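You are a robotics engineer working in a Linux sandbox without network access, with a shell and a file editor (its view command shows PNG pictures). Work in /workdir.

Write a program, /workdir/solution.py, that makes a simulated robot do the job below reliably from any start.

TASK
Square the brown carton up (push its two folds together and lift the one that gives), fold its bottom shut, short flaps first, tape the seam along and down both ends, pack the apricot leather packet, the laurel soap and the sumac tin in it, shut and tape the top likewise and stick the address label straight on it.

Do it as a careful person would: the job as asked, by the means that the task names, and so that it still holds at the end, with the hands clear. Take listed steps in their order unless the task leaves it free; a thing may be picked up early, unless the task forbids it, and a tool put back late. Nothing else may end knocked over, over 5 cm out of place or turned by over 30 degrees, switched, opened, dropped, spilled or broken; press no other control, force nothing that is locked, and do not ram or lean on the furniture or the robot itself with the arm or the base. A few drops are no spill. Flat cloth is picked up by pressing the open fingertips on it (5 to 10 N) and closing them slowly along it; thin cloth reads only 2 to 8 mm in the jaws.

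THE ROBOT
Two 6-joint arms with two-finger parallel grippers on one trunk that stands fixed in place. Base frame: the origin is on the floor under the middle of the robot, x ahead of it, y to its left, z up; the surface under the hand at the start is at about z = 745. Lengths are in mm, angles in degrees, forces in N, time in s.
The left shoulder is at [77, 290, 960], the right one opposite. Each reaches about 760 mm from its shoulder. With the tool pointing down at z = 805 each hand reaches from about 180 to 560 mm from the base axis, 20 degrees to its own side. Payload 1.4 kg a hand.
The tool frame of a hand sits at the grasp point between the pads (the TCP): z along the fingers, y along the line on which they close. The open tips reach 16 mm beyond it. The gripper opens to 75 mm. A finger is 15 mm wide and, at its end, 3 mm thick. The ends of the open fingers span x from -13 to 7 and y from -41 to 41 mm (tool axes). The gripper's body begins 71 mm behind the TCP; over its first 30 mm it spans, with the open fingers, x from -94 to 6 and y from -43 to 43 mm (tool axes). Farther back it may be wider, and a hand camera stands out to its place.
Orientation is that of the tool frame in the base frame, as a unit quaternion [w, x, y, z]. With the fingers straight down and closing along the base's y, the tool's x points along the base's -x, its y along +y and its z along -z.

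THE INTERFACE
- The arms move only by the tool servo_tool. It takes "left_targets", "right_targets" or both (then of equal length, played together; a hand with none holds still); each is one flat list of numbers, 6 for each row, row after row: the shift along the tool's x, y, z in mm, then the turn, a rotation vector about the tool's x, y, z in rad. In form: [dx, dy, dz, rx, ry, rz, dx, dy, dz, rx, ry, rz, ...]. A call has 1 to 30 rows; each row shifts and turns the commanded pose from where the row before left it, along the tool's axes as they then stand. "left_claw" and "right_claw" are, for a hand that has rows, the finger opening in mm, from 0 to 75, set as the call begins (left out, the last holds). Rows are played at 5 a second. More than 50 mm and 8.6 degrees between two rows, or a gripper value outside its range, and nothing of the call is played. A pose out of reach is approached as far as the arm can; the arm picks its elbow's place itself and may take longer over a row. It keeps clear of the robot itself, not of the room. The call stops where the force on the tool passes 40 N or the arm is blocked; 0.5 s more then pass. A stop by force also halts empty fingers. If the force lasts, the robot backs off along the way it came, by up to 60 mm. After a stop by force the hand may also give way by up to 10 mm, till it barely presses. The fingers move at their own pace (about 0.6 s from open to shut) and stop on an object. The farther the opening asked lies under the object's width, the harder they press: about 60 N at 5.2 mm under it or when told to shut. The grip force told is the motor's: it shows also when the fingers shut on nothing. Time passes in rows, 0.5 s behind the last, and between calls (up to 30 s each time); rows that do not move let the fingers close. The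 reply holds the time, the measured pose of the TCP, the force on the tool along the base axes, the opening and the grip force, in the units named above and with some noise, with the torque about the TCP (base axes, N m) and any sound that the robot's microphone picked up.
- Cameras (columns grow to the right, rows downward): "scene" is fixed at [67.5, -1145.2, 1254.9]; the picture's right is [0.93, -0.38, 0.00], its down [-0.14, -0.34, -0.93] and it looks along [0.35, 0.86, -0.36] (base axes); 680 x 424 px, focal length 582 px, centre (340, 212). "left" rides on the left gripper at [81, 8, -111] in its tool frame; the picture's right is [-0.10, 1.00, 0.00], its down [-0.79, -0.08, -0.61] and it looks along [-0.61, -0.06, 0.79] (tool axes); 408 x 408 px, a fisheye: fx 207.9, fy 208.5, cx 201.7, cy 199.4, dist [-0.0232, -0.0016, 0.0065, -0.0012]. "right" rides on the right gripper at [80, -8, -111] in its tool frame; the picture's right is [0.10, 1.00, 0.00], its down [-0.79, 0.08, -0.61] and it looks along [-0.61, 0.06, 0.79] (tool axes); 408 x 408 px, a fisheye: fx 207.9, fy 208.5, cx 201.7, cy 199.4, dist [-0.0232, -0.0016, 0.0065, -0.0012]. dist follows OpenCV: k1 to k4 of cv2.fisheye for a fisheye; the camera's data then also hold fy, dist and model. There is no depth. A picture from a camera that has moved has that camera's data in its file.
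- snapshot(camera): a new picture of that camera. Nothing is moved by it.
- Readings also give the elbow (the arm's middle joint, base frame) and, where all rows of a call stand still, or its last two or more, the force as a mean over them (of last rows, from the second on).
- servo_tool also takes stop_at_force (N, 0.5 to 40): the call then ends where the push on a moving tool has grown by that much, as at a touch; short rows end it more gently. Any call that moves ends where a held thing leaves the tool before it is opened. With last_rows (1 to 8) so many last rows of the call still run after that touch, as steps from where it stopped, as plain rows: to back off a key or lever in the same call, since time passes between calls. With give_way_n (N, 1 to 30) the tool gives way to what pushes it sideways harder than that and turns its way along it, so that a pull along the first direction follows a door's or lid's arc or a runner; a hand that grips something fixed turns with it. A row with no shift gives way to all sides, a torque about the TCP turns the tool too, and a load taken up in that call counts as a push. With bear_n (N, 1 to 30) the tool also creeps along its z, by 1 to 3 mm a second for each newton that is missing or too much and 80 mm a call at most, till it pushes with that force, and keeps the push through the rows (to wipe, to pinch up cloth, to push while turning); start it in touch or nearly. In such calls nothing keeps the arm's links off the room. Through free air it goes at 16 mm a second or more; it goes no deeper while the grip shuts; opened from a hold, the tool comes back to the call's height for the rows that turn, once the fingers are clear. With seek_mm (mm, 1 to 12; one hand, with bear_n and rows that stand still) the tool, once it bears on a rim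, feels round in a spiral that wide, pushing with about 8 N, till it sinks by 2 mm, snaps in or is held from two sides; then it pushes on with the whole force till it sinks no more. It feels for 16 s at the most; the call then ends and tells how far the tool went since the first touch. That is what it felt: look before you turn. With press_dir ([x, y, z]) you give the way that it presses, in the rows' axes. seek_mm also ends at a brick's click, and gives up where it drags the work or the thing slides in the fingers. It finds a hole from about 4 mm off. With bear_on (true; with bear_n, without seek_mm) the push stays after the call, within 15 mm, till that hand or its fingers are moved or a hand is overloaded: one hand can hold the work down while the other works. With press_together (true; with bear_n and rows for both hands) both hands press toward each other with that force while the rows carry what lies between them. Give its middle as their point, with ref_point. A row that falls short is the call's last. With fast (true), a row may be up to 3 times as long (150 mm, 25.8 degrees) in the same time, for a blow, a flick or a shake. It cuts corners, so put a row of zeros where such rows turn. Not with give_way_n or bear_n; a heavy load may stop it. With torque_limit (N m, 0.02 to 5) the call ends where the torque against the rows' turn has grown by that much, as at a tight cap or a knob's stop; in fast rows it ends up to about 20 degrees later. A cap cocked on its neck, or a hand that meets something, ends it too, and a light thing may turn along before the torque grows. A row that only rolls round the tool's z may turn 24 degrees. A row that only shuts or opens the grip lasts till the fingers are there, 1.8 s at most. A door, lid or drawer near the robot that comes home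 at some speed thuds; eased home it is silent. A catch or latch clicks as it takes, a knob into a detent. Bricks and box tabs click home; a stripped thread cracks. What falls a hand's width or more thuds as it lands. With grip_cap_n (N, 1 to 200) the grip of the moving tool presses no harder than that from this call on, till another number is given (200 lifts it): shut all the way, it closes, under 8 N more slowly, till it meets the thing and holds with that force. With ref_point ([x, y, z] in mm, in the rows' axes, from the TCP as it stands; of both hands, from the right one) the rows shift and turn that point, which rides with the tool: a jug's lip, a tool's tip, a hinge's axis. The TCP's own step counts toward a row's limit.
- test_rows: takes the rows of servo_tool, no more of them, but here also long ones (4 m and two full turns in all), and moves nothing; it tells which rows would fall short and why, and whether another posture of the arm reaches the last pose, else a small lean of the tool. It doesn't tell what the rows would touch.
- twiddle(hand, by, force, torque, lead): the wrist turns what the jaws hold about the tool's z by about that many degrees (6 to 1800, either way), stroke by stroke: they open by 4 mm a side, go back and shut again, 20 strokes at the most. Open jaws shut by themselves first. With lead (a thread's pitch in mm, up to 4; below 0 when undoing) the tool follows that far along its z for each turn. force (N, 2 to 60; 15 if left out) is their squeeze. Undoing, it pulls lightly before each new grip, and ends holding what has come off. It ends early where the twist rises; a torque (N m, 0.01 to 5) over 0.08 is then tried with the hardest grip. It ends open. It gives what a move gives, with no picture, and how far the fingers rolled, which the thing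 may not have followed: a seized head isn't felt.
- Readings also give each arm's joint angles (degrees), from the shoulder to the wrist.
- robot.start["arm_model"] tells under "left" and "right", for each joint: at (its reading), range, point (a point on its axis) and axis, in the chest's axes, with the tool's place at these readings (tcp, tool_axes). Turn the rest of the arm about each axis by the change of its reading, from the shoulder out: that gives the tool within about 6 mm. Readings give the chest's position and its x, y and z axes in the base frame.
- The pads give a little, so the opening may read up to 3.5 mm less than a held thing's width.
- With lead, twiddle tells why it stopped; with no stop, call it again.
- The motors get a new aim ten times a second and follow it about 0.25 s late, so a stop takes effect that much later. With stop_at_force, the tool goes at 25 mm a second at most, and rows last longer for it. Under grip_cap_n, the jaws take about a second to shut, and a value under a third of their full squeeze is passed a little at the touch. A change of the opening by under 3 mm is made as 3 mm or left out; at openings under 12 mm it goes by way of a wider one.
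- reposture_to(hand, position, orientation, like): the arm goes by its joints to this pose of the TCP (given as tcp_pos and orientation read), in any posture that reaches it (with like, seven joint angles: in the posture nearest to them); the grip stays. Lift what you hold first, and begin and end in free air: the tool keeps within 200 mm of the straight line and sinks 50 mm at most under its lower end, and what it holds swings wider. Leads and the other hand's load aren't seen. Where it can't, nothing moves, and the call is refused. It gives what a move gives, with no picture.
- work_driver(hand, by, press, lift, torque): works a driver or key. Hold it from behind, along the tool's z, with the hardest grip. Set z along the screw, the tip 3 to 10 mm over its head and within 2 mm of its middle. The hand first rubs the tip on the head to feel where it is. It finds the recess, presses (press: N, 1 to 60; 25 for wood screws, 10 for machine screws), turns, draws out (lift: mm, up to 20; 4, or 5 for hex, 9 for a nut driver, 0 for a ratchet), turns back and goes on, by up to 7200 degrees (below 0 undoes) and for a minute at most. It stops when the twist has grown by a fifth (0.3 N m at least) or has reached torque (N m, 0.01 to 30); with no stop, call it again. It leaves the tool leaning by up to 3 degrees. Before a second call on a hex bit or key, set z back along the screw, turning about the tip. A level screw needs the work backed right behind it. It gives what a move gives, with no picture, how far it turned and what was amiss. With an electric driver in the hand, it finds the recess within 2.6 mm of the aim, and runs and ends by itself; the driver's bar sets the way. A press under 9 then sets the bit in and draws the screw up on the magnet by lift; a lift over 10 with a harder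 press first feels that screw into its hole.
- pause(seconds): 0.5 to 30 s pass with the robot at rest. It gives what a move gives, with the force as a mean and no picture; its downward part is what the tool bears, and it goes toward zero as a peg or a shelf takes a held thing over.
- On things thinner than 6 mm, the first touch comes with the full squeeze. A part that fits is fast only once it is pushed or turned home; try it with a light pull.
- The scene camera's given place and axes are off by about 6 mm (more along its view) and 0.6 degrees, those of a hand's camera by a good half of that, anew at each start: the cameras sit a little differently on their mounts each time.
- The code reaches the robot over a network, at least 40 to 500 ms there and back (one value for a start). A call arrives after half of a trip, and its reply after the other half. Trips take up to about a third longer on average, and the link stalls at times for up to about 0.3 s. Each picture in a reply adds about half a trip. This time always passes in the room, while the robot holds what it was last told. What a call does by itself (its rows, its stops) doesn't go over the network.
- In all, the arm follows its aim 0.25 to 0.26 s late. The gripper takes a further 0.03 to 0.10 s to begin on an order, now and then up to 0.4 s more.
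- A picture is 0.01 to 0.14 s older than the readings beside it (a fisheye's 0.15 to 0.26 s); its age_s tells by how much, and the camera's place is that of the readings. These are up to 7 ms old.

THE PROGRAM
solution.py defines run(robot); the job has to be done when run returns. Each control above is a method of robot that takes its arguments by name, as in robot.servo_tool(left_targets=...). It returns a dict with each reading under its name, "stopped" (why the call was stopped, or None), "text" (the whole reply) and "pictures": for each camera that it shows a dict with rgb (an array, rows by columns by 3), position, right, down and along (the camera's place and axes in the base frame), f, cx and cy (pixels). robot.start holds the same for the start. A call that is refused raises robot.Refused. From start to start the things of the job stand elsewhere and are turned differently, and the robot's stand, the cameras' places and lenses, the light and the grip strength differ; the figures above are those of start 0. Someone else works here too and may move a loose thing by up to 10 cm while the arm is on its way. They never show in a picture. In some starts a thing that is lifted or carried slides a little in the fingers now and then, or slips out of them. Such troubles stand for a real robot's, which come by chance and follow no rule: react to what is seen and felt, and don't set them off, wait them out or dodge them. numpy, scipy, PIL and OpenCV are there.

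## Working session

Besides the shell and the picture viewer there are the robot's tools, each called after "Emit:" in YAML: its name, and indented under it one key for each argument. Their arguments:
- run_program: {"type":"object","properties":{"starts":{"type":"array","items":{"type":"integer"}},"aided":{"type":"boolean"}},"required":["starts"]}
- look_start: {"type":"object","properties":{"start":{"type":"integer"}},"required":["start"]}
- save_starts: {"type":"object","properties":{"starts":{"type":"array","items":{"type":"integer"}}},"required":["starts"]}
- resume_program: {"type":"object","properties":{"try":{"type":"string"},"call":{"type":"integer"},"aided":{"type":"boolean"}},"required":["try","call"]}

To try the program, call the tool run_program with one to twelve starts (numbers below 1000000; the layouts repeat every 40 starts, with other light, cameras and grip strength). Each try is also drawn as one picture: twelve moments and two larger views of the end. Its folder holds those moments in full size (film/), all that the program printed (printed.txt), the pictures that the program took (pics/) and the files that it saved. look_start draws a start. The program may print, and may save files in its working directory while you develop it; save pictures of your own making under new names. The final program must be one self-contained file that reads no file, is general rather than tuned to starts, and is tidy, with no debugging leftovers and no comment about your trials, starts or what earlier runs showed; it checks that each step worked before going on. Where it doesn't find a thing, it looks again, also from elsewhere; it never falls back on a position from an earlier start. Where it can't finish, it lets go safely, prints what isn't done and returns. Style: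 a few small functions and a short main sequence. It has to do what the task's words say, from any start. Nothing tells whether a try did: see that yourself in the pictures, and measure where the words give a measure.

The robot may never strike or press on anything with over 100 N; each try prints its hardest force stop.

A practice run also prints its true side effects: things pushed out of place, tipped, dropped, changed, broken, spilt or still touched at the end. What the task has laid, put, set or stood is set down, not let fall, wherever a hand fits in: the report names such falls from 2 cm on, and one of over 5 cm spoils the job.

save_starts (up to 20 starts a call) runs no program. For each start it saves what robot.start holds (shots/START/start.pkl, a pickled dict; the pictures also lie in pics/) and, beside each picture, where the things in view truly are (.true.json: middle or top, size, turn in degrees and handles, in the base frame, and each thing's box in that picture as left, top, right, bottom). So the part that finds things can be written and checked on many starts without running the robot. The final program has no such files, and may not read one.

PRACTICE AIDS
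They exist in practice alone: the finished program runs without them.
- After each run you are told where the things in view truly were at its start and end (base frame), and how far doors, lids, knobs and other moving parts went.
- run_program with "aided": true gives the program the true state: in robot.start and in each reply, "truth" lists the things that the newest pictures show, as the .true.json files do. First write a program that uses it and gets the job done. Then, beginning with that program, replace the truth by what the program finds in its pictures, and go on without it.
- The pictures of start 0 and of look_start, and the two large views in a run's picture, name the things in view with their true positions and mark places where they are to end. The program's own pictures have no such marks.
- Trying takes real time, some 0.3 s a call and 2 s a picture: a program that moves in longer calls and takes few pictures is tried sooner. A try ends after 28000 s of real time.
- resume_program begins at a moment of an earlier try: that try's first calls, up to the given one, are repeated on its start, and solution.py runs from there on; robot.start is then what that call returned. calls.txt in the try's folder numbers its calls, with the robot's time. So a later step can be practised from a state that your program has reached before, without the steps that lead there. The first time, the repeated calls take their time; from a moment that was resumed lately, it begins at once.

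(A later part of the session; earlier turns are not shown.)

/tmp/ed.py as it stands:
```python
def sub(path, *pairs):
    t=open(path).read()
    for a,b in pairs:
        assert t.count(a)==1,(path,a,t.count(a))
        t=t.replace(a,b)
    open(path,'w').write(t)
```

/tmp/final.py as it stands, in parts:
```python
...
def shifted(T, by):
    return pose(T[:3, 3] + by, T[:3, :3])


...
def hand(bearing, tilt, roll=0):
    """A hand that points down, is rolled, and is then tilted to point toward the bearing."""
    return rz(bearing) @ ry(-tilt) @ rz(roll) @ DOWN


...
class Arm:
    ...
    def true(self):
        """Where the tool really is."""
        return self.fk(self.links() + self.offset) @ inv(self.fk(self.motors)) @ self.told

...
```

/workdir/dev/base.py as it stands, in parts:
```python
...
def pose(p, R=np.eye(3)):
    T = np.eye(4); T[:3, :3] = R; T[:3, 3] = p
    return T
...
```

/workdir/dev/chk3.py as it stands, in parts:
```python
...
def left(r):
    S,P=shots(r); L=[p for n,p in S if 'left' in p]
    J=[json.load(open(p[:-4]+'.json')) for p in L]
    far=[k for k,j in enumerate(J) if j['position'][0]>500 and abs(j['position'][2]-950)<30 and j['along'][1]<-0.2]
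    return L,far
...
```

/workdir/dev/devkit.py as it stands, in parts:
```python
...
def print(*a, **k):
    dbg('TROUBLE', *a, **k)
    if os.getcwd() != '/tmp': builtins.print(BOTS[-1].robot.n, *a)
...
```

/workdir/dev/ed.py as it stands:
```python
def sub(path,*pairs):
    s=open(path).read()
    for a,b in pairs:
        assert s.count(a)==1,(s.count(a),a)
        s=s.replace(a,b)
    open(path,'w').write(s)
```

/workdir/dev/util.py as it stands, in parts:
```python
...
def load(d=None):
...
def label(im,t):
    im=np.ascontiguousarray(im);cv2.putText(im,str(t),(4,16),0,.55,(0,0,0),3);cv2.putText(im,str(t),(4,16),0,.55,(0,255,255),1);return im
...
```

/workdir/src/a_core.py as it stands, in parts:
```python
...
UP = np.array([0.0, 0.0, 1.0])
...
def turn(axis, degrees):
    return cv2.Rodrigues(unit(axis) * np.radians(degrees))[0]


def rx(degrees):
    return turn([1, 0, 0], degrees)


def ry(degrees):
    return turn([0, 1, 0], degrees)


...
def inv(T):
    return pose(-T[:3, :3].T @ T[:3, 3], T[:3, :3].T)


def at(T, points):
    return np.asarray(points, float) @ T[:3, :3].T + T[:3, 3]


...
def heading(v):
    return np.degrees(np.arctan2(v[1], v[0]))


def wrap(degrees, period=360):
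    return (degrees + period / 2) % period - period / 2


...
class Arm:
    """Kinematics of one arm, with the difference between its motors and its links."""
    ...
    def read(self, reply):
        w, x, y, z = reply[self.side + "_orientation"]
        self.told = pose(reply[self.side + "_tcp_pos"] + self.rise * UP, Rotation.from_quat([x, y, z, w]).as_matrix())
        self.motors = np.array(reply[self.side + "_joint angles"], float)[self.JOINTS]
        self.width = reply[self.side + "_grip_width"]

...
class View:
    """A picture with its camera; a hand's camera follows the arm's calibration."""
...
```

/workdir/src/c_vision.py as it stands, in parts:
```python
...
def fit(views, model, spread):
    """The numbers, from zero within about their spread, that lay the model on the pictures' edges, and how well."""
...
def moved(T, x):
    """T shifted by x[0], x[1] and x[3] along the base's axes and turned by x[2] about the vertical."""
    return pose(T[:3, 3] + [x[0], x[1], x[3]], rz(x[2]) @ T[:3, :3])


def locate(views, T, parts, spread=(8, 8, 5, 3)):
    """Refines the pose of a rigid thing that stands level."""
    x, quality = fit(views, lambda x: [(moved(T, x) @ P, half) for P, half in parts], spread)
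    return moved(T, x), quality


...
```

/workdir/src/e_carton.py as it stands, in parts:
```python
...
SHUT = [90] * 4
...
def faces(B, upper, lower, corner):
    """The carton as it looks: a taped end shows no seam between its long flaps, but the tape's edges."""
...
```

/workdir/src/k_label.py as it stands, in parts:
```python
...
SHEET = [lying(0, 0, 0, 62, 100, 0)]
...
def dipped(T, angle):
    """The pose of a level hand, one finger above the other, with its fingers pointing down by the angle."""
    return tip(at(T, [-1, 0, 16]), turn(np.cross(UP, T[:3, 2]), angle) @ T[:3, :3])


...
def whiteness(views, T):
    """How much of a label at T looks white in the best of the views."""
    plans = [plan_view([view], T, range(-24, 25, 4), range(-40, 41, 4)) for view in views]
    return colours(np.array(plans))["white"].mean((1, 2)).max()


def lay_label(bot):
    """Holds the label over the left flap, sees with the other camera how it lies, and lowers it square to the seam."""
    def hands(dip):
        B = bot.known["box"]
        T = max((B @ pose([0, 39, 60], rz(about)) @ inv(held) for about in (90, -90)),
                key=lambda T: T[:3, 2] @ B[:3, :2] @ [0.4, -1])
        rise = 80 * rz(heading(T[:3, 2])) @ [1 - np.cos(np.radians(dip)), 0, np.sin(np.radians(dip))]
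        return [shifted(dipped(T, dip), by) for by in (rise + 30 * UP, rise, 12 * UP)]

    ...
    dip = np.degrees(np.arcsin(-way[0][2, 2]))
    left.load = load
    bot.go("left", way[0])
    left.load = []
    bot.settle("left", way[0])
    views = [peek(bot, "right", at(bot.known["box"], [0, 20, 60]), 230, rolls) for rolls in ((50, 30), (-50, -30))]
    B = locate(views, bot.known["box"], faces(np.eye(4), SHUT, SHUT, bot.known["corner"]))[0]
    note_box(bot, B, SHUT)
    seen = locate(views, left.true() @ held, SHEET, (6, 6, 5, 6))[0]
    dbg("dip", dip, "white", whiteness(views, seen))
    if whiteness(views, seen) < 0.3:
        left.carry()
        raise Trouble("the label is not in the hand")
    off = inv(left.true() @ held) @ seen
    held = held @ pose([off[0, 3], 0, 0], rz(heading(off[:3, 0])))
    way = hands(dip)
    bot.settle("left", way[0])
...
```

```bash
cd /workdir/dev && cat > s92.py <<'EOF'
import glob,re,pickle,sys,numpy as np
exec(''.join(open(f).read() for f in sorted(glob.glob('/workdir/src/[a-y]_*.py'))))
def dbg(*a): pass
D=pickle.load(open('/tmp/label.pkl','rb'))
def mk(o,v):
    w=View.__new__(View); w.__dict__.update(v)
    a=Arm.__new__(Arm); a.__dict__.update(o['arms'][v['arm']]); w.arm=a; return w
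def tr(v,name):
    return ([t for t in (v['truth'] or []) if t['name']==name] or [None])[0]
def prep(o):
    R=[v for v in o['views'] if v['name']=='right']
    k=[i for i,v in enumerate(o['views']) if v['name']=='scene'][-1]
    a,b,down=o['views'][k-3:k]; out=o['views'][k+1]
    z=inv(o['held'])[:3,2]
    return [mk(o,a),mk(o,b)],b,down,out,round(wrap(heading(z)-90))
if __name__=='__main__':
  rows=[]
  for o in D:
    views,b,down,out,about=prep(o); held=o['held']
    P=b['hands']['left']@held; Pd=down['hands']['left']@held
    B=locate(views,o['box'],faces(np.eye(4),SHUT,SHUT,o['corner']))[0]
    seen=locate(views,P,SHEET,(6,6,5,6))[0]
    tl,tc=tr(b,'address label'),tr(b,'brown carton'); dl,dc=tr(down,'address label'),tr(down,'brown carton'); ol,oc=tr(out,'address label'),tr(out,'brown carton')
    if None in (tl,tc,dl,dc,ol,oc): print('no truth',o['name']); continue
    tilt=lambda T: np.degrees(np.arccos(abs(T[2,2])))
    lev=lambda H: heading((dipped(H,np.degrees(np.arcsin(H[2,2])))@held)[:3,0])
    off=heading((inv(P)@seen)[:3,0])
    rows.append((about,round(o['dip']),f"tilt {tilt(P):3.0f} true {tl['tilt']:3.0f} | true-pred yaw {wrap(tl['yaw']-heading(P[:3,0]),180):5.1f} fit {off:5.1f} | box err {wrap(heading(B[:3,0])-tc['yaw'],180):5.1f} | hand at down vs plan {wrap(lev(down['hands']['left'])+off-heading(B[:3,0])-90,180):5.1f} | down true-level {wrap(dl['yaw']-lev(down['hands']['left']),180):5.1f} tilt {dl['tilt']:2} | box turned {wrap(oc['yaw']-tc['yaw']):2.0f} final {wrap(ol['yaw']-oc['yaw']-90,180):3.0f}",o['name'][9:]))
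  for r in sorted(rows): print(*r)
EOF
time python3 s92.py
```

```text
no truth 094_start1049
-92 16 tilt  16 true  23 | true-pred yaw   0.9 fit   1.6 | box err  -0.1 | hand at down vs plan  -0.3 | down true-level   1.0 tilt  4 | box turned  1 final  -2 181
-92 16 tilt  16 true  23 | true-pred yaw   1.1 fit   3.3 | box err   1.2 | hand at down vs plan   0.1 | down true-level   1.0 tilt  4 | box turned  0 final  -2 1088
-92 16 tilt  16 true  23 | true-pred yaw   1.1 fit   3.4 | box err   0.3 | hand at down vs plan  -0.2 | down true-level   0.4 tilt  4 | box turned  0 final  -3 65
-92 16 tilt  16 true  24 | true-pred yaw   0.5 fit   2.0 | box err  -0.0 | hand at down vs plan  -0.0 | down true-level   0.0 tilt  3 | box turned  0 final  -2 1145
-92 16 tilt  16 true  24 | true-pred yaw  -1.5 fit  -0.0 | box err  -0.3 | hand at down vs plan  -0.1 | down true-level  -1.6 tilt  2 | box turned  0 final  -2 1101
-80 16 tilt  16 true  25 | true-pred yaw  -1.4 fit   1.3 | box err   2.0 | hand at down vs plan  -0.5 | down true-level  -1.2 tilt  1 | box turned  0 final  -1 1041
-65 16 tilt  16 true  27 | true-pred yaw  -2.1 fit   0.6 | box err   1.8 | hand at down vs plan  -0.0 | down true-level  -1.2 tilt  0 | box turned  1 final  -1 1016
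-45 16 tilt  16 true  27 | true-pred yaw  -2.0 fit  -1.7 | box err  -1.3 | hand at down vs plan  -0.2 | down true-level   0.7 tilt  1 | box turned  1 final   0 1099
-45 22 tilt  22 true  29 | true-pred yaw  -2.0 fit  -1.6 | box err   1.1 | hand at down vs plan  -0.1 | down true-level  -1.7 tilt  4 | box turned  2 final   0 1017
-45 22 tilt  22 true  30 | true-pred yaw  -0.3 fit  -3.5 | box err  -0.5 | hand at down vs plan  -0.1 | down true-level   0.1 tilt  3 | box turned  2 final   2 1035
-45 22 tilt  22 true  30 | true-pred yaw  -1.3 fit  -0.6 | box err   0.6 | hand at down vs plan   0.1 | down true-level  -1.4 tilt  7 | box turned  3 final  -2 1024
-40 16 tilt  16 true  24 | true-pred yaw   0.4 fit  -2.0 | box err  -0.6 | hand at down vs plan  -0.3 | down true-level  -0.1 tilt  3 | box turned  2 final  -1 1129
-40 16 tilt  16 true  25 | true-pred yaw  -1.6 fit  -2.9 | box err  -0.6 | hand at down vs plan  -0.1 | down true-level  -2.3 tilt  8 | box turned  1 final  -1 1082
-40 16 tilt  16 true  25 | true-pred yaw  -1.7 fit   0.9 | box err   0.8 | hand at down vs plan   0.0 | down true-level  -1.9 tilt  5 | box turned  1 final  -3 1077
-40 16 tilt  16 true  25 | true-pred yaw  -1.9 fit  -0.2 | box err   0.6 | hand at down vs plan   0.0 | down true-level  -1.8 tilt  6 | box turned  1 final  -3 1124
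-20 22 tilt  21 true  30 | true-pred yaw  -2.4 fit  -8.1 | box err   1.2 | hand at down vs plan   0.3 | down true-level  -2.6 tilt  5 | box turned  1 final   6 1085
-20 22 tilt  22 true  31 | true-pred yaw   0.5 fit  -4.2 | box err  -0.5 | hand at down vs plan  -0.3 | down true-level  -0.5 tilt  5 | box turned  1 final   2 1113
-20 22 tilt  22 true  31 | true-pred yaw   1.1 fit  -4.4 | box err  -2.2 | hand at down vs plan   0.5 | down true-level   0.3 tilt  5 | box turned  1 final   2 1150
-20 22 tilt  22 true  31 | true-pred yaw   1.3 fit  -2.4 | box err  -0.4 | hand at down vs plan   0.5 | down true-level   1.5 tilt  5 | box turned  1 final   2 1091
-20 22 tilt  22 true  31 | true-pred yaw  -0.0 fit  -5.1 | box err  -0.9 | hand at down vs plan   0.1 | down true-level  -1.2 tilt  5 | box turned  0 final   4 1073
-20 22 tilt  22 true  31 | true-pred yaw  -1.2 fit  -7.3 | box err  -0.9 | hand at down vs plan  -0.0 | down true-level  -2.4 tilt  4 | box turned  0 final   4 1051
65 16 tilt  16 true  24 | true-pred yaw   6.2 fit   3.8 | box err  -0.2 | hand at down vs plan  -0.0 | down true-level   6.1 tilt 10 | box turned -1 final   2 1020
65 16 tilt  16 true  26 | true-pred yaw   3.2 fit  -0.3 | box err  -1.8 | hand at down vs plan  -0.1 | down true-level   1.7 tilt  2 | box turned  0 final   0 1015
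65 16 tilt  16 true  27 | true-pred yaw   1.5 fit   0.4 | box err   1.5 | hand at down vs plan  -0.3 | down true-level  -0.8 tilt  0 | box turned  0 final   0 1012
65 16 tilt  16 true  27 | true-pred yaw   3.9 fit   0.6 | box err  -1.6 | hand at down vs plan  -0.1 | down true-level   2.3 tilt  1 | box turned -1 final   1 1014
65 16 tilt  16 true  28 | true-pred yaw   2.0 fit   1.1 | box err   1.4 | hand at down vs plan  -0.2 | down true-level  -0.1 tilt  3 | box turned  0 final   0 1132
80 16 tilt  16 true  25 | true-pred yaw  -1.2 fit  -0.7 | box err   1.8 | hand at down vs plan   0.1 | down true-level  -1.6 tilt  0 | box turned  0 final   1 1106
80 16 tilt  16 true  26 | true-pred yaw   0.3 fit  -3.5 | box err  -0.2 | hand at down vs plan  -0.4 | down true-level  -1.0 tilt  3 | box turned  0 final   2 1127
80 16 tilt  16 true  26 | true-pred yaw   0.7 fit  -1.4 | box err   0.7 | hand at down vs plan  -0.4 | down true-level   0.2 tilt  3 | box turned  0 final   2 1013
80 16 tilt  16 true  26 | true-pred yaw   1.0 fit  -1.0 | box err  -0.5 | hand at down vs plan  -0.3 | down true-level  -0.2 tilt  0 | box turned -1 final   1 43
80 16 tilt  16 true  26 | true-pred yaw   2.4 fit  -0.5 | box err  -1.4 | hand at down vs plan   0.3 | down true-level   0.6 tilt  1 | box turned  0 final   0 1120
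80 16 tilt  16 true  26 | true-pred yaw  -2.1 fit  -1.9 | box err   2.0 | hand at down vs plan  -0.2 | down true-level  -2.7 tilt  2 | box turned  0 final   1 1066
95 16 tilt  16 true  23 | true-pred yaw   0.1 fit  -2.5 | box err  -1.0 | hand at down vs plan  -0.1 | down true-level   0.7 tilt  4 | box turned  0 final   2 1159
95 16 tilt  16 true  24 | true-pred yaw   0.3 fit   0.0 | box err   1.0 | hand at down vs plan   0.1 | down true-level   0.9 tilt  8 | box turned  1 final   1 1022
95 16 tilt  16 true  24 | true-pred yaw   4.2 fit   0.4 | box err  -0.8 | hand at down vs plan  -0.2 | down true-level   3.4 tilt  5 | box turned  1 final   1 1039
95 16 tilt  16 true  24 | true-pred yaw  -0.6 fit  -2.2 | box err   0.6 | hand at down vs plan   0.0 | down true-level  -0.8 tilt  4 | box turned  0 final   2 1023
95 16 tilt  16 true  24 | true-pred yaw  -1.0 fit  -1.6 | box err  -0.0 | hand at down vs plan   0.4 | down true-level  -1.0 tilt  6 | box turned  0 final   1 1023
real	0m20.249s
user	0m32.693s
sys	0m0.494s
```

```bash
cd /workdir/dev && cat > s93.py <<'EOF'
from s92 import *
def drooped(H,held,angle):
    L=H@held; p=at(H,[-1,0,16])
    return pose(p,turn(np.cross(UP,L[:3,3]-p),angle))@pose(-p)@L
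rows=[]
for o in D:
    views,b,down,out,about=prep(o); held=o['held']; H=b['hands']['left']
    P=H@held
    ol,oc=tr(out,'address label'),tr(out,'brown carton')
    if None in (ol,oc): continue
    final=wrap(ol['yaw']-oc['yaw']-90,180)
    def off(P):
        seen,q=locate(views,P,SHEET,(6,6,5,6)); O=inv(P)@seen
        return heading(O[:3,0]),O[0,3],q,whiteness(views,seen)
    o0=off(P); r=[about,final,o0[2],o0[3]]
    for ang in (8,11,14):
        o1=off(drooped(H,held,ang)); r+=[final+o0[0]-o1[0],o1[1]-o0[1],o1[2],o1[3]]
    Q=drooped(H,held,11)
    x,q=fit(views,lambda x:[(moved(Q,x)@pose(R=rx(x[4])@ry(x[5])),SHEET[0][1])],(6,6,5,6,4,4))
    O=inv(Q)@moved(Q,x)
    r+=[final+o0[0]-heading(O[:3,0]),q,x[4],x[5]]
    rows.append(r)
rows=np.array(sorted(rows)); np.set_printoptions(precision=2,suppress=True,linewidth=200)
print(rows); print(np.sqrt((rows**2).mean(0))); print(abs(rows).max(0))
EOF
time python3 s93.py
```

```text
[[-92.    -3.     0.48   0.79  -2.91  -0.27   0.63   0.83  -3.23  -1.93   0.62   0.83  -2.5   -2.37   0.59   0.83  -4.18   0.7    1.95   3.32]
 [-92.    -2.     0.44   0.82  -3.41  -0.83   0.63   0.85  -3.75  -1.64   0.61   0.88  -3.64  -2.39   0.65   0.87  -4.49   0.72   1.51   2.62]
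 [-92.    -2.     0.45   0.78  -2.93  -0.47   0.63   0.84  -2.67  -1.89   0.61   0.85  -2.11  -2.29   0.56   0.83  -3.79   0.69   1.46   2.96]
 [-92.    -2.     0.46   0.74  -3.47  -0.84   0.62   0.79  -3.1   -1.99   0.6    0.81  -3.81  -2.1    0.54   0.82  -4.18   0.69   1.13   2.58]
 [-92.    -2.     0.5    0.73  -2.29  -0.76   0.66   0.79  -1.89  -1.89   0.61   0.8   -2.79  -2.95   0.59   0.86  -3.86   0.73   2.34   2.47]
 [-80.    -1.     0.4    0.63  -3.02  -1.09   0.57   0.73  -3.21  -1.44   0.56   0.77  -4.04  -2.5    0.61   0.78  -3.55   0.7    1.19   2.71]
 [-65.    -1.     0.44   0.81  -2.35  -0.85   0.65   0.84  -0.66  -1.12   0.66   0.85  -2.52  -1.71   0.64   0.9   -2.47   0.73   1.85   3.38]
 [-45.    -2.     0.48   0.77  -2.71   0.1    0.66   0.82  -2.22  -0.24   0.6    0.82  -5.15  -0.77   0.58   0.88  -3.02   0.68   2.27  -2.59]
 [-45.     0.     0.45   0.73  -1.35  -0.57   0.67   0.75  -0.87  -0.73   0.67   0.76  -1.32  -0.89   0.67   0.79  -1.48   0.7    2.1    1.48]
 [-45.     0.     0.58   0.58  -2.05  -0.66   0.66   0.69  -0.66   0.58   0.6    0.7   -2.96  -1.46   0.61   0.78  -1.58   0.69   1.6   -2.65]
 [-45.     2.     0.52   0.85  -1.45  -1.34   0.69   0.9   -0.82  -1.7    0.65   0.92  -3.43  -2.15   0.62   0.93  -1.89   0.69   2.6   -2.17]
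 [-40.    -3.     0.44   0.76  -2.43   1.5    0.54   0.82  -1.95  -0.56   0.59   0.82  -3.8   -1.43   0.54   0.87  -1.75   0.66   0.47  -2.35]
 [-40.    -3.     0.54   0.73  -3.06  -0.06   0.67   0.83  -2.42  -0.23   0.66   0.83  -3.8   -0.97   0.65   0.9   -2.39   0.78   1.29  -2.19]
 [-40.    -1.     0.47   0.84  -3.73   2.05   0.66   0.87  -2.36   2.09   0.67   0.88  -4.43   1.94   0.6    0.89  -3.5    0.73   1.65  -1.48]
 [-40.    -1.     0.56   0.66  -1.56   0.29   0.68   0.78  -2.11   0.4    0.69   0.79  -3.5   -0.29   0.65   0.84  -1.52   0.79   0.28  -2.87]
 [-20.     2.     0.5    0.75  -0.83  -2.58   0.7    0.83  -2.04  -1.52   0.75   0.86  -3.48  -0.83   0.69   0.92  -3.01   0.77  -0.7    0.76]
 [-20.     2.     0.55   0.74  -1.24  -0.48   0.72   0.82  -2.64  -0.3    0.73   0.89  -3.87  -0.17   0.72   0.95  -3.75   0.74  -0.35   1.29]
 [-20.     2.     0.56   0.6   -0.99  -0.06   0.7    0.8   -2.34   0.02   0.74   0.86  -3.76   0.45   0.72   0.92  -2.62   0.77  -1.03  -0.2 ]
 [-20.     4.     0.48   0.66  -2.51   1.54   0.64   0.77  -3.46   2.64   0.68   0.81  -4.77   3.36   0.73   0.87  -3.46   0.75  -1.66  -0.86]
 [-20.     4.     0.57   0.67  -0.77   1.17   0.76   0.8   -1.51   1.15   0.74   0.83  -2.33   0.95   0.73   0.89  -2.51   0.77  -0.74   0.83]
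 [-20.     6.     0.51   0.61  -1.36   4.01   0.71   0.71  -3.7    6.25   0.71   0.75  -5.01   8.44   0.68   0.8   -0.79   0.71   2.91  -0.91]
 [ 65.     0.     0.54   0.89   1.51   0.71   0.69   0.9    1.75   1.21   0.67   0.92   1.68   1.53   0.62   0.92   2.45   0.72   4.12  -1.85]
 [ 65.     0.     0.59   0.85   1.75   0.9    0.77   0.85   2.23   1.37   0.77   0.85   2.66   1.7    0.77   0.86   2.48   0.81   2.31  -1.96]
 [ 65.     0.     0.62   0.9    1.95   0.9    0.77   0.89   2.5    1.44   0.78   0.91   3.16   1.89   0.76   0.92   2.8    0.8    2.71  -1.58]
 [ 65.     1.     0.57   0.85   2.67   0.65   0.7    0.86   2.68   1.26   0.66   0.88   4.25   1.27   0.59   0.87   3.53   0.72   3.77  -1.12]
 [ 65.     2.     0.52   0.85   2.38  -0.02   0.71   0.86   2.43   0.16   0.73   0.85   2.63   0.4    0.7    0.86   2.74   0.73   1.31   2.11]
 [ 80.     0.     0.59   0.82   2.02   1.25   0.76   0.82   2.54   2.06   0.76   0.83   3.27   2.64   0.74   0.84   2.76   0.79   0.63  -2.28]
 [ 80.     1.     0.52   0.84   3.12   0.95   0.71   0.84   3.47   1.48   0.63   0.84   4.6    1.72   0.58   0.85   3.87   0.72   3.19  -1.06]
 [ 80.     1.     0.53   0.85   2.72   1.1    0.7    0.88   2.7    1.36   0.61   0.87   3.31   0.25   0.54   0.87   3.18   0.71   2.79  -6.5 ]
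 [ 80.     1.     0.61   0.88   3.01   0.99   0.74   0.89   3.09   1.65   0.72   0.9    3.76   2.26   0.66   0.9    3.71   0.75   3.35  -1.05]
 [ 80.     2.     0.54   0.88   2.27   1.51   0.67   0.85   2.94   2.01   0.61   0.86   3.98   2.2    0.55   0.85   3.4    0.72   4.9    0.39]
 [ 80.     2.     0.56   0.89   3.06   1.31   0.73   0.87   3.47   1.68   0.68   0.87   4.03   1.92   0.63   0.87   3.83   0.76   3.93  -1.8 ]
 [ 95.     1.     0.51   0.9    3.22   0.71   0.7    0.91   2.97   0.29   0.66   0.92   4.12   2.01   0.62   0.91   3.9    0.7    3.13   0.27]
 [ 95.     1.     0.52   0.77   3.45   1.21   0.71   0.75   4.21   1.83   0.65   0.76   4.64   2.62   0.63   0.77   4.63   0.72   2.9   -1.16]
 [ 95.     1.     0.54   0.89   3.42   0.89   0.74   0.91   3.68   2.04   0.65   0.9    4.21   2.61   0.66   0.9    4.25   0.75   3.23   1.37]
 [ 95.     2.     0.53   0.82   4.09   0.97   0.69   0.82   4.6    1.6    0.63   0.83   5.07   2.21   0.6    0.85   4.76   0.71   2.86   0.75]
 [ 95.     2.     0.53   0.81   3.82   0.33   0.68   0.83   4.56   1.95   0.66   0.83   5.32   2.27   0.64   0.83   4.97   0.71   3.94  -1.4 ]]
[68.67  2.09  0.52  0.79  2.61  1.22  0.69  0.83  2.81  1.79  0.67  0.84  3.74  2.33  0.64  0.86  3.32  0.73  2.46  2.2 ]
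[95.    6.    0.62  0.9   4.09  4.01  0.77  0.91  4.6   6.25  0.78  0.92  5.32  8.44  0.77  0.95  4.97  0.81  4.9   6.5 ]
real	0m23.876s
user	0m22.818s
sys	0m1.387s
```

```bash
cd /workdir/dev && cat > s94.py <<'EOF'
from s92 import *
def drooped(H,held,angle):
    L=H@held; p=at(H,[-1,0,16])
    return pose(p,turn(np.cross(UP,L[:3,3]-p),angle))@pose(-p)@L
rows=[]
for o in D:
    views,b,down,out,about=prep(o); held=o['held']; H=b['hands']['left']
    P=H@held
    ol,oc=tr(out,'address label'),tr(out,'brown carton')
    if None in (ol,oc): continue
    final=wrap(ol['yaw']-oc['yaw']-90,180)
    m=re.findall(r'label \[([^\]]*)\] (\S+) \S+\n',open('/workdir/runs/'+o['name']+'/dev.txt').read())[-1]
    final=(final+float(m[1])-90)/2; y=float(m[0].split()[1]); s=np.sign(P[:3,0]@o['box'][:3,1])
    O0=inv(P)@locate(views,P,SHEET,(6,6,5,6))[0]; base=final+heading(O0[:3,0])
    r=[about,final,y]
    for ang in (7,9):
        Q=drooped(H,held,ang); seen,q=locate(views,Q,SHEET,(6,6,5,6)); O=inv(P)@seen
        r+=[base-heading(O[:3,0]),base-wrap(heading(O[:3,1])-90),base-wrap(heading(seen[:3,1])-heading(P[:3,1])),y+s*(O0[0,3]-O[0,3]),y+s*(O0[0,3]-(inv(Q)@seen)[0,3])]
    rows.append(r)
rows=np.array(sorted(rows)); np.set_printoptions(precision=1,suppress=True,linewidth=200)
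for a in np.unique(rows[:,0]): print(rows[rows[:,0]==a].mean(0))
print(rows.mean(0)); print(rows.std(0)); print(rows.min(0)); print(rows.max(0))
EOF
time python3 s94.py
```

```text
[-92.   -2.   39.8  -0.8  -1.1  -3.   40.   39.1  -0.2  -0.7  -3.1  40.1  38.9]
[-80.   -0.6  40.3  -0.9  -1.2  -3.1  40.3  39.4  -0.4  -0.8  -3.3  40.3  39.1]
[-65.   -1.1  39.6  -1.2  -1.4  -3.2  39.6  39.    0.   -0.4  -2.7  39.4  38.5]
[-45.    0.1  39.8  -1.2  -1.5  -3.3  40.2  39.6   0.1  -0.3  -2.6  40.   39.1]
[-40.   -1.8  38.9  -1.7  -1.9  -3.2  40.3  40.   -1.5  -1.9  -3.5  39.7  39.3]
[-20.    3.5  38.3  -0.1  -0.3  -1.1  39.1  39.   -0.5  -0.8  -2.1  39.5  39.3]
[65.   0.4 40.   0.3  0.6  2.3 40.2 39.4 -0.1  0.4  2.5 40.2 39.2]
[80.   1.1 39.2  0.8  1.1  3.  39.2 38.1  0.3  0.8  3.2 39.3 37.9]
[95.   1.5 40.6  1.8  2.1  4.  41.  39.8  1.2  1.7  4.1 41.1 39.5]
[ 5.8  0.5 39.5 -0.1 -0.1 -0.1 40.  39.2 -0.1 -0.1 -0.1 40.  39. ]
[68.4  2.   1.8  1.2  1.4  3.   1.5  1.5  0.8  1.1  3.1  1.3  1.3]
[-92.   -3.   33.6  -2.4  -2.6  -4.3  36.7  36.6  -2.1  -2.5  -4.2  37.6  36.5]
[95.   6.  43.5  1.8  2.1  4.1 43.4 42.7  1.5  2.   4.5 43.5 42.4]
real	0m14.982s
user	0m14.922s
sys	0m0.251s
```

```bash
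cd /workdir/dev && python3 - <<'EOF'
from ed import sub
sub('/workdir/src/k_label.py',
('''def lay_label(bot):''','''def drooping(T, held):
    """Where the label hangs from the hand at T, bent down by its own weight."""
    L, pinch = T @ held, at(T, [-1, 0, 16])
    return pose(pinch, turn(np.cross(UP, L[:3, 3] - pinch), 9)) @ shifted(L, -pinch)


def lay_label(bot):'''),
('seen = locate(views, left.true() @ held, SHEET, (6, 6, 5, 6))[0]','seen = locate(views, drooping(left.true(), held), SHEET, (6, 6, 5, 6))[0]'))
EOF
cd /workdir && python3 dev/final.py && cp solution.py dev/final_104.py && diff dev/final_103.py dev/final_104.py; cd dev && python3 - <<'EOF'
from s92 import *
import importlib.util
sp=importlib.util.spec_from_file_location('s','/workdir/solution.py'); S=importlib.util.module_from_spec(sp); sp.loader.exec_module(S)
for o in D[:6]:
    views,b,down,out,about=prep(o); H=b['hands']['left']; held=o['held']
    L=H@held; p=at(H,[-1,0,16]); Q=pose(p,turn(np.cross(UP,L[:3,3]-p),9))@pose(-p)@L
    print(about,np.allclose(Q,S.drooping(H,held)),np.degrees(np.arccos(Q[2,2])).round(),tr(b,'address label')['tilt'])
EOF
grep -c "def pinch\|^pinch" /workdir/solution.py
```

```text
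2399 lines
2223a2224,2229
> def drooping(T, held):
>     """Where the label hangs from the hand at T, bent down by its own weight."""
>     L, pinch = T @ held, at(T, [-1, 0, 16])
>     return pose(pinch, turn(np.cross(UP, L[:3, 3] - pinch), 9)) @ shifted(L, -pinch)
> 
> 
2244c2250
<     seen = locate(views, left.true() @ held, SHEET, (6, 6, 5, 6))[0]
---
>     seen = locate(views, drooping(left.true(), held), SHEET, (6, 6, 5, 6))[0]
65 True 23.0 27
80 True 22.0 26
65 True 23.0 27
65 True 23.0 26
-65 True 23.0 27
65 True 23.0 24
1
```

```bash
cd /workdir && grep -n "def pinch\|^pinch" solution.py; sed -i 's/    L, pinch = T @ held, at(T, \[-1, 0, 16\])/    L, tips = T @ held, at(T, [-1, 0, 16])/; s/    return pose(pinch, turn(np.cross(UP, L\[:3, 3\] - pinch), 9)) @ shifted(L, -pinch)/    return pose(tips, turn(np.cross(UP, L[:3, 3] - tips), 9)) @ shifted(L, -tips)/' src/k_label.py && python3 dev/final.py && cp solution.py dev/final_104.py && diff dev/final_103.py dev/final_104.py; python3 -c "
import solution as S, numpy as np
print(S.drooping(S.pose([400,0,900],S.hand(0,70,-90)),S.pose([0,0,50])).round(2))"
```

```text
1313:def pinch(F, skew, depth, along=0.0, camera=-1):
2399 lines
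2223a2224,2229
> def drooping(T, held):
>     """Where the label hangs from the hand at T, bent down by its own weight."""
>     L, tips = T @ held, at(T, [-1, 0, 16])
>     return pose(tips, turn(np.cross(UP, L[:3, 3] - tips), 9)) @ shifted(L, -tips)
> 
> 
2244c2250
<     seen = locate(views, left.true() @ held, SHEET, (6, 6, 5, 6))[0]
---
>     seen = locate(views, drooping(left.true(), held), SHEET, (6, 6, 5, 6))[0]
[[-0.0000e+00  4.8000e-01  8.7000e-01  4.4477e+02]
 [ 1.0000e+00  0.0000e+00 -0.0000e+00 -7.0000e-02]
 [-0.0000e+00  8.7000e-01 -4.8000e-01  8.7804e+02]
 [ 0.0000e+00  0.0000e+00  0.0000e+00  1.0000e+00]]
```

Emit:
run_program:
  starts: [1207,1208,1209,1210,1211,1223,1224,1227,1230,1233,1234,1245]

```text
start 1207: the program ran to its end; ended at 1776 s after 781 calls; force stops 0; side effects: none; picture: runs/104_start1207/film.png
truly, at the start (base frame, mm): apricot leather packet middle [354.0, 422.0, 760.0], turned 172.0 degrees; brown carton inside top [398.0, -18.0, 823.0], turned -90.0 degrees; laurel soap middle [422.0, -321.0, 766.0], turned -85.0 degrees; sumac tin middle [522.0, -317.0, 763.0], turned -89.0 degrees; address label middle [335.0, 285.0, 825.0], turned 172.0 degrees; label feeder middle [331.0, 253.0, 787.0], turned 172.0 degrees; brown carton back bottom flap middle [354.0, -168.0, 756.0], turned to 0.0 degrees (shut 90.0, open 0.0); brown carton left bottom flap middle [357.0, 17.0, 753.0], turned to 0.0 degrees (shut 90.0, open 0.0); brown carton front bottom flap middle [353.0, -18.0, 747.0], turned to 0.0 degrees (shut 90.0, open 0.0); brown carton left wall middle [447.0, 18.0, 753.0], turned to 2.0 degrees (shut 90.0, open 0.0); brown carton back wall middle [448.0, -167.0, 756.0], turned to 178.0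 degrees (shut 90.0, open 0.0); label tray middle [341.0, 328.0, 751.0], turned 172.0 degrees; brown carton left top flap middle [537.0, 18.0, 753.0], turned to 0.0 degrees (shut 90.0, open 0.0); brown carton front top flap middle [541.0, -17.0, 747.0], turned to 0.0 degrees (shut 90.0, open 0.0); brown carton back top flap middle [542.0, -167.0, 756.0], turned to 0.0 degrees (shut 90.0, open 0.0)
truly, at the end (base frame, mm): brown carton middle [485.0, -126.0, 802.0], turned -166.0 degrees; address label middle [446.0, -17.0, 861.0], turned 104.0 degrees; label feeder middle [332.0, 253.0, 787.0], turned 169.0 degrees; label tray middle [343.0, 327.0, 751.0], turned 172.0 degrees; red tape gun middle [485.0, -446.0, 779.0], turned 0.0 degrees; tape gun tray middle [489.0, -402.0, 751.0], turned -89.0 degrees; brown carton front top flap middle [476.0, -89.0, 858.0], turned to 90.5 degrees (shut 90.0, open 0.0); balcony door left sash middle [589.0, 591.0, 1107.0], slid to 0.0 (shut 0.0, open 600.0); brown carton right top flap middle [391.0, -69.0, 852.0], turned to 93.5 degrees (shut 90.0, open 0.0); brown carton right wall middle [355.0, -79.0, 802.0], turned to 87.4 degrees (shut 90.0, open 0.0); brown carton back top flap middle [451.0, -16.0, 858.0], turned to 90.4 degrees (shut 90.0, open 0.0); brown carton left top flap middle [536.0, -36.0, 848.0], turned to 99.9 degrees (shut 90.0, open 0.0); brown carton back wall middle [442.0, 21.0, 802.0], turned to 92.6 degrees (shut 90.0, open 0.0); brown carton left wall middle [572.0, -26.0, 802.0], turned to 87.4 degrees (shut 90.0, open 0.0)
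truly, parts that move: brown carton back bottom flap turns from 90 (shut) to 0 (open) degrees: 0 at the start, -59.8 to 90.6 on the way, 90 at the end; brown carton left bottom flap turns from 90 (shut) to 0 (open) degrees: 0 at the start, 0 to 155.2 on the way, 89.7 at the end; brown carton front bottom flap turns from 90 (shut) to 0 (open) degrees: 0 at the start, 0 to 90.4 on the way, 90 at the end; brown carton left wall turns from 90 (shut) to 0 (open) degrees: 2 at the start, 2 to 135 on the way, 87.4 at the end; brown carton back wall turns from 90 (shut) to 0 (open) degrees: 178 at the start, 45 to 178 on the way, 92.6 at the end; brown carton left top flap turns from 90 (shut) to 0 (open) degrees: 0 at the start, -3.5 to 164.1 on the way, 99.9 at the end; brown carton front top flap turns from 90 (shut) to 0 (open) degrees: 0 at the start, -1 to 90.6 on the way, 90.5 at the end; brown carton back top flap turns from 90 (shut) to 0 (open) degrees: 0 at the start, -8.2 to 90.4 on the way, 90.4 at the end
Done.

start 1208: the program ran to its end; ended at 1873 s after 841 calls; force stops 0; side effects: none; picture: runs/104_start1208/film.png
truly, at the start (base frame, mm): apricot leather packet middle [429.0, 305.0, 760.0], turned 84.0 degrees; brown carton inside top [348.0, -10.0, 823.0], turned -77.0 degrees; laurel soap middle [475.0, -489.0, 766.0], turned 117.0 degrees; sumac tin middle [383.0, -529.0, 763.0], turned 113.0 degrees; address label middle [291.0, 319.0, 825.0], turned 84.0 degrees; brown carton back bottom flap middle [340.0, -166.0, 756.0], turned to 0.0 degrees (shut 90.0, open 0.0); brown carton left bottom flap middle [301.0, 15.0, 753.0], turned to 0.0 degrees (shut 90.0, open 0.0); brown carton right bottom flap middle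 [352.0, -199.0, 749.0], turned to -0.0 degrees (shut 90.0, open 0.0); brown carton front bottom flap middle [305.0, -20.0, 747.0], turned to 0.0 degrees (shut 90.0, open 0.0); brown carton left wall middle [388.0, 36.0, 753.0], turned to 2.0 degrees (shut 90.0, open 0.0); brown carton back wall middle [431.0, -144.0, 756.0], turned to 178.0 degrees (shut 90.0, open 0.0); brown carton right wall middle [439.0, -178.0, 749.0], turned to 2.0 degrees (shut 90.0, open 0.0); label feeder middle [259.0, 322.0, 787.0], turned 84.0 degrees; brown carton left top flap middle [476.0, 57.0, 753.0], turned to 0.0 degrees (shut 90.0, open 0.0); red tape gun middle [367.0, -395.0, 779.0], turned -157.0 degrees; brown carton back top flap middle [522.0, -122.0, 756.0], turned to 0.0 degrees (shut 90.0, open 0.0)
truly, at the end (base frame, mm): brown carton middle [448.0, -137.0, 802.0], turned -166.0 degrees; address label middle [419.0, -24.0, 860.0], turned -76.0 degrees; red tape gun middle [365.0, -397.0, 779.0], turned -158.0 degrees; label feeder middle [259.0, 322.0, 787.0], turned 84.0 degrees; tape gun tray middle [383.0, -437.0, 751.0], turned 113.0 degrees; balcony door left sash middle [539.0, 541.0, 1107.0], slid to 0.0 (shut 0.0, open 600.0); label tray middle [334.0, 314.0, 751.0], turned 84.0 degrees; brown carton front top flap middle [439.0, -99.0, 858.0], turned to 90.4 degrees (shut 90.0, open 0.0); brown carton right top flap middle [354.0, -79.0, 850.0], turned to 96.4 degrees (shut 90.0, open 0.0); brown carton right wall middle [318.0, -89.0, 802.0], turned to 87.4 degrees (shut 90.0, open 0.0); brown carton back top flap middle [414.0, -26.0, 858.0], turned to 90.5 degrees (shut 90.0, open 0.0); brown carton front bottom flap middle [439.0, -99.0, 747.0], turned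 to 90.0 degrees (shut 90.0, open 0.0); brown carton left top flap middle [499.0, -47.0, 850.0], turned to 96.2 degrees (shut 90.0, open 0.0); brown carton back wall middle [405.0, 11.0, 802.0], turned to 92.6 degrees (shut 90.0, open 0.0); brown carton left wall middle [535.0, -36.0, 802.0], turned to 87.4 degrees (shut 90.0, open 0.0)
truly, parts that move: brown carton back bottom flap turns from 90 (shut) to 0 (open) degrees: 0 at the start, -60.7 to 90.5 on the way, 90 at the end; brown carton left bottom flap turns from 90 (shut) to 0 (open) degrees: 0 at the start, 0 to 154.5 on the way, 89.7 at the end; brown carton right bottom flap turns from 90 (shut) to 0 (open) degrees: -0 at the start, -0 to 161 on the way, 89.7 at the end; brown carton front bottom flap turns from 90 (shut) to 0 (open) degrees: 0 at the start, 0 to 90.4 on the way, 90 at the end; brown carton left wall turns from 90 (shut) to 0 (open) degrees: 2 at the start, 2 to 135 on the way, 87.4 at the end; brown carton back wall turns from 90 (shut) to 0 (open) degrees: 178 at the start, 45 to 178 on the way, 92.6 at the end; brown carton right wall turns from 90 (shut) to 0 (open) degrees: 2 at the start, 2 to 135 on the way, 87.4 at the end; brown carton left top flap turns from 90 (shut) to 0 (open) degrees: 0 at the start, -2.3 to 158.3 on the way, 96.2 at the end
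Done.

start 1209: the program ran to its end; ended at 2009 s after 881 calls; force stops 0; side effects: none; picture: runs/104_start1209/film.png
truly, at the start (base frame, mm): apricot leather packet middle [500.0, 422.0, 760.0], turned -72.0 degrees; brown carton inside top [479.0, 140.0, 823.0], turned -89.0 degrees; laurel soap middle [572.0, -366.0, 766.0], turned 92.0 degrees; sumac tin middle [472.0, -364.0, 763.0], turned 88.0 degrees; address label middle [632.0, 465.0, 825.0], turned -72.0 degrees; brown carton left bottom flap middle [438.0, 174.0, 753.0], turned to 0.0 degrees (shut 90.0, open 0.0); brown carton front bottom flap middle [435.0, 139.0, 747.0], turned to 0.0 degrees (shut 90.0, open 0.0); brown carton back bottom flap middle [439.0, -11.0, 756.0], turned to 0.0 degrees (shut 90.0, open 0.0); brown carton left wall middle [528.0, 176.0, 753.0], turned to 2.0 degrees (shut 90.0, open 0.0); red tape gun middle [513.0, -236.0, 779.0], turned 178.0 degrees; brown carton right bottom flap middle [443.0, -46.0, 749.0], turned to -0.0 degrees (shut 90.0, open 0.0); tape gun tray middle [510.0, -280.0, 751.0], turned 88.0 degrees; brown carton back wall middle [532.0, -9.0, 756.0], turned to 178.0 degrees (shut 90.0, open 0.0); brown carton left top flap middle [618.0, 178.0, 753.0], turned to 0.0 degrees (shut 90.0, open 0.0)
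truly, at the end (base frame, mm): brown carton middle [443.0, -29.0, 802.0], turned -165.0 degrees; address label middle [403.0, 81.0, 861.0], turned -75.0 degrees; red tape gun middle [502.0, -233.0, 779.0], turned 180.0 degrees; tape gun tray middle [505.0, -278.0, 751.0], turned 89.0 degrees; brown carton back wall middle [397.0, 117.0, 802.0], turned to 92.5 degrees (shut 90.0, open 0.0); brown carton back top flap middle [407.0, 81.0, 858.0], turned to 90.6 degrees (shut 90.0, open 0.0); label tray middle [591.0, 452.0, 751.0], turned -72.0 degrees; brown carton left top flap middle [492.0, 62.0, 851.0], turned to 94.9 degrees (shut 90.0, open 0.0); label feeder middle [663.0, 475.0, 787.0], turned -72.0 degrees; brown carton right top flap middle [348.0, 26.0, 847.0], turned to 100.1 degrees (shut 90.0, open 0.0); brown carton left wall middle [528.0, 73.0, 802.0], turned to 87.5 degrees (shut 90.0, open 0.0); brown carton front top flap middle [433.0, 8.0, 858.0], turned to 90.4 degrees (shut 90.0, open 0.0); brown carton right wall middle [312.0, 15.0, 802.0], turned to 87.5 degrees (shut 90.0, open 0.0); balcony door left sash middle [639.0, 691.0, 1107.0], slid to 0.0 (shut 0.0, open 600.0)
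truly, parts that move: brown carton left bottom flap turns from 90 (shut) to 0 (open) degrees: 0 at the start, 0 to 157.6 on the way, 89.7 at the end; brown carton front bottom flap turns from 90 (shut) to 0 (open) degrees: 0 at the start, 0 to 90.5 on the way, 90 at the end; brown carton back bottom flap turns from 90 (shut) to 0 (open) degrees: 0 at the start, -58.2 to 90.5 on the way, 90 at the end; brown carton left wall turns from 90 (shut) to 0 (open) degrees: 2 at the start, 2 to 135 on the way, 87.5 at the end; brown carton right bottom flap turns from 90 (shut) to 0 (open) degrees: -0 at the start, -0.1 to 158.7 on the way, 89.7 at the end; brown carton back wall turns from 90 (shut) to 0 (open) degrees: 178 at the start, 45 to 178 on the way, 92.5 at the end; brown carton left top flap turns from 90 (shut) to 0 (open) degrees: 0 at the start, -3 to 156.1 on the way, 94.9 at the end; brown carton back top flap turns from 90 (shut) to 0 (open) degrees: 0 at the start, -8.1 to 90.6 on the way, 90.6 at the end
Done.

start 1210: the program ran to its end; ended at 1679 s after 754 calls; force stops 0; side effects: none; picture: runs/104_start1210/film.png
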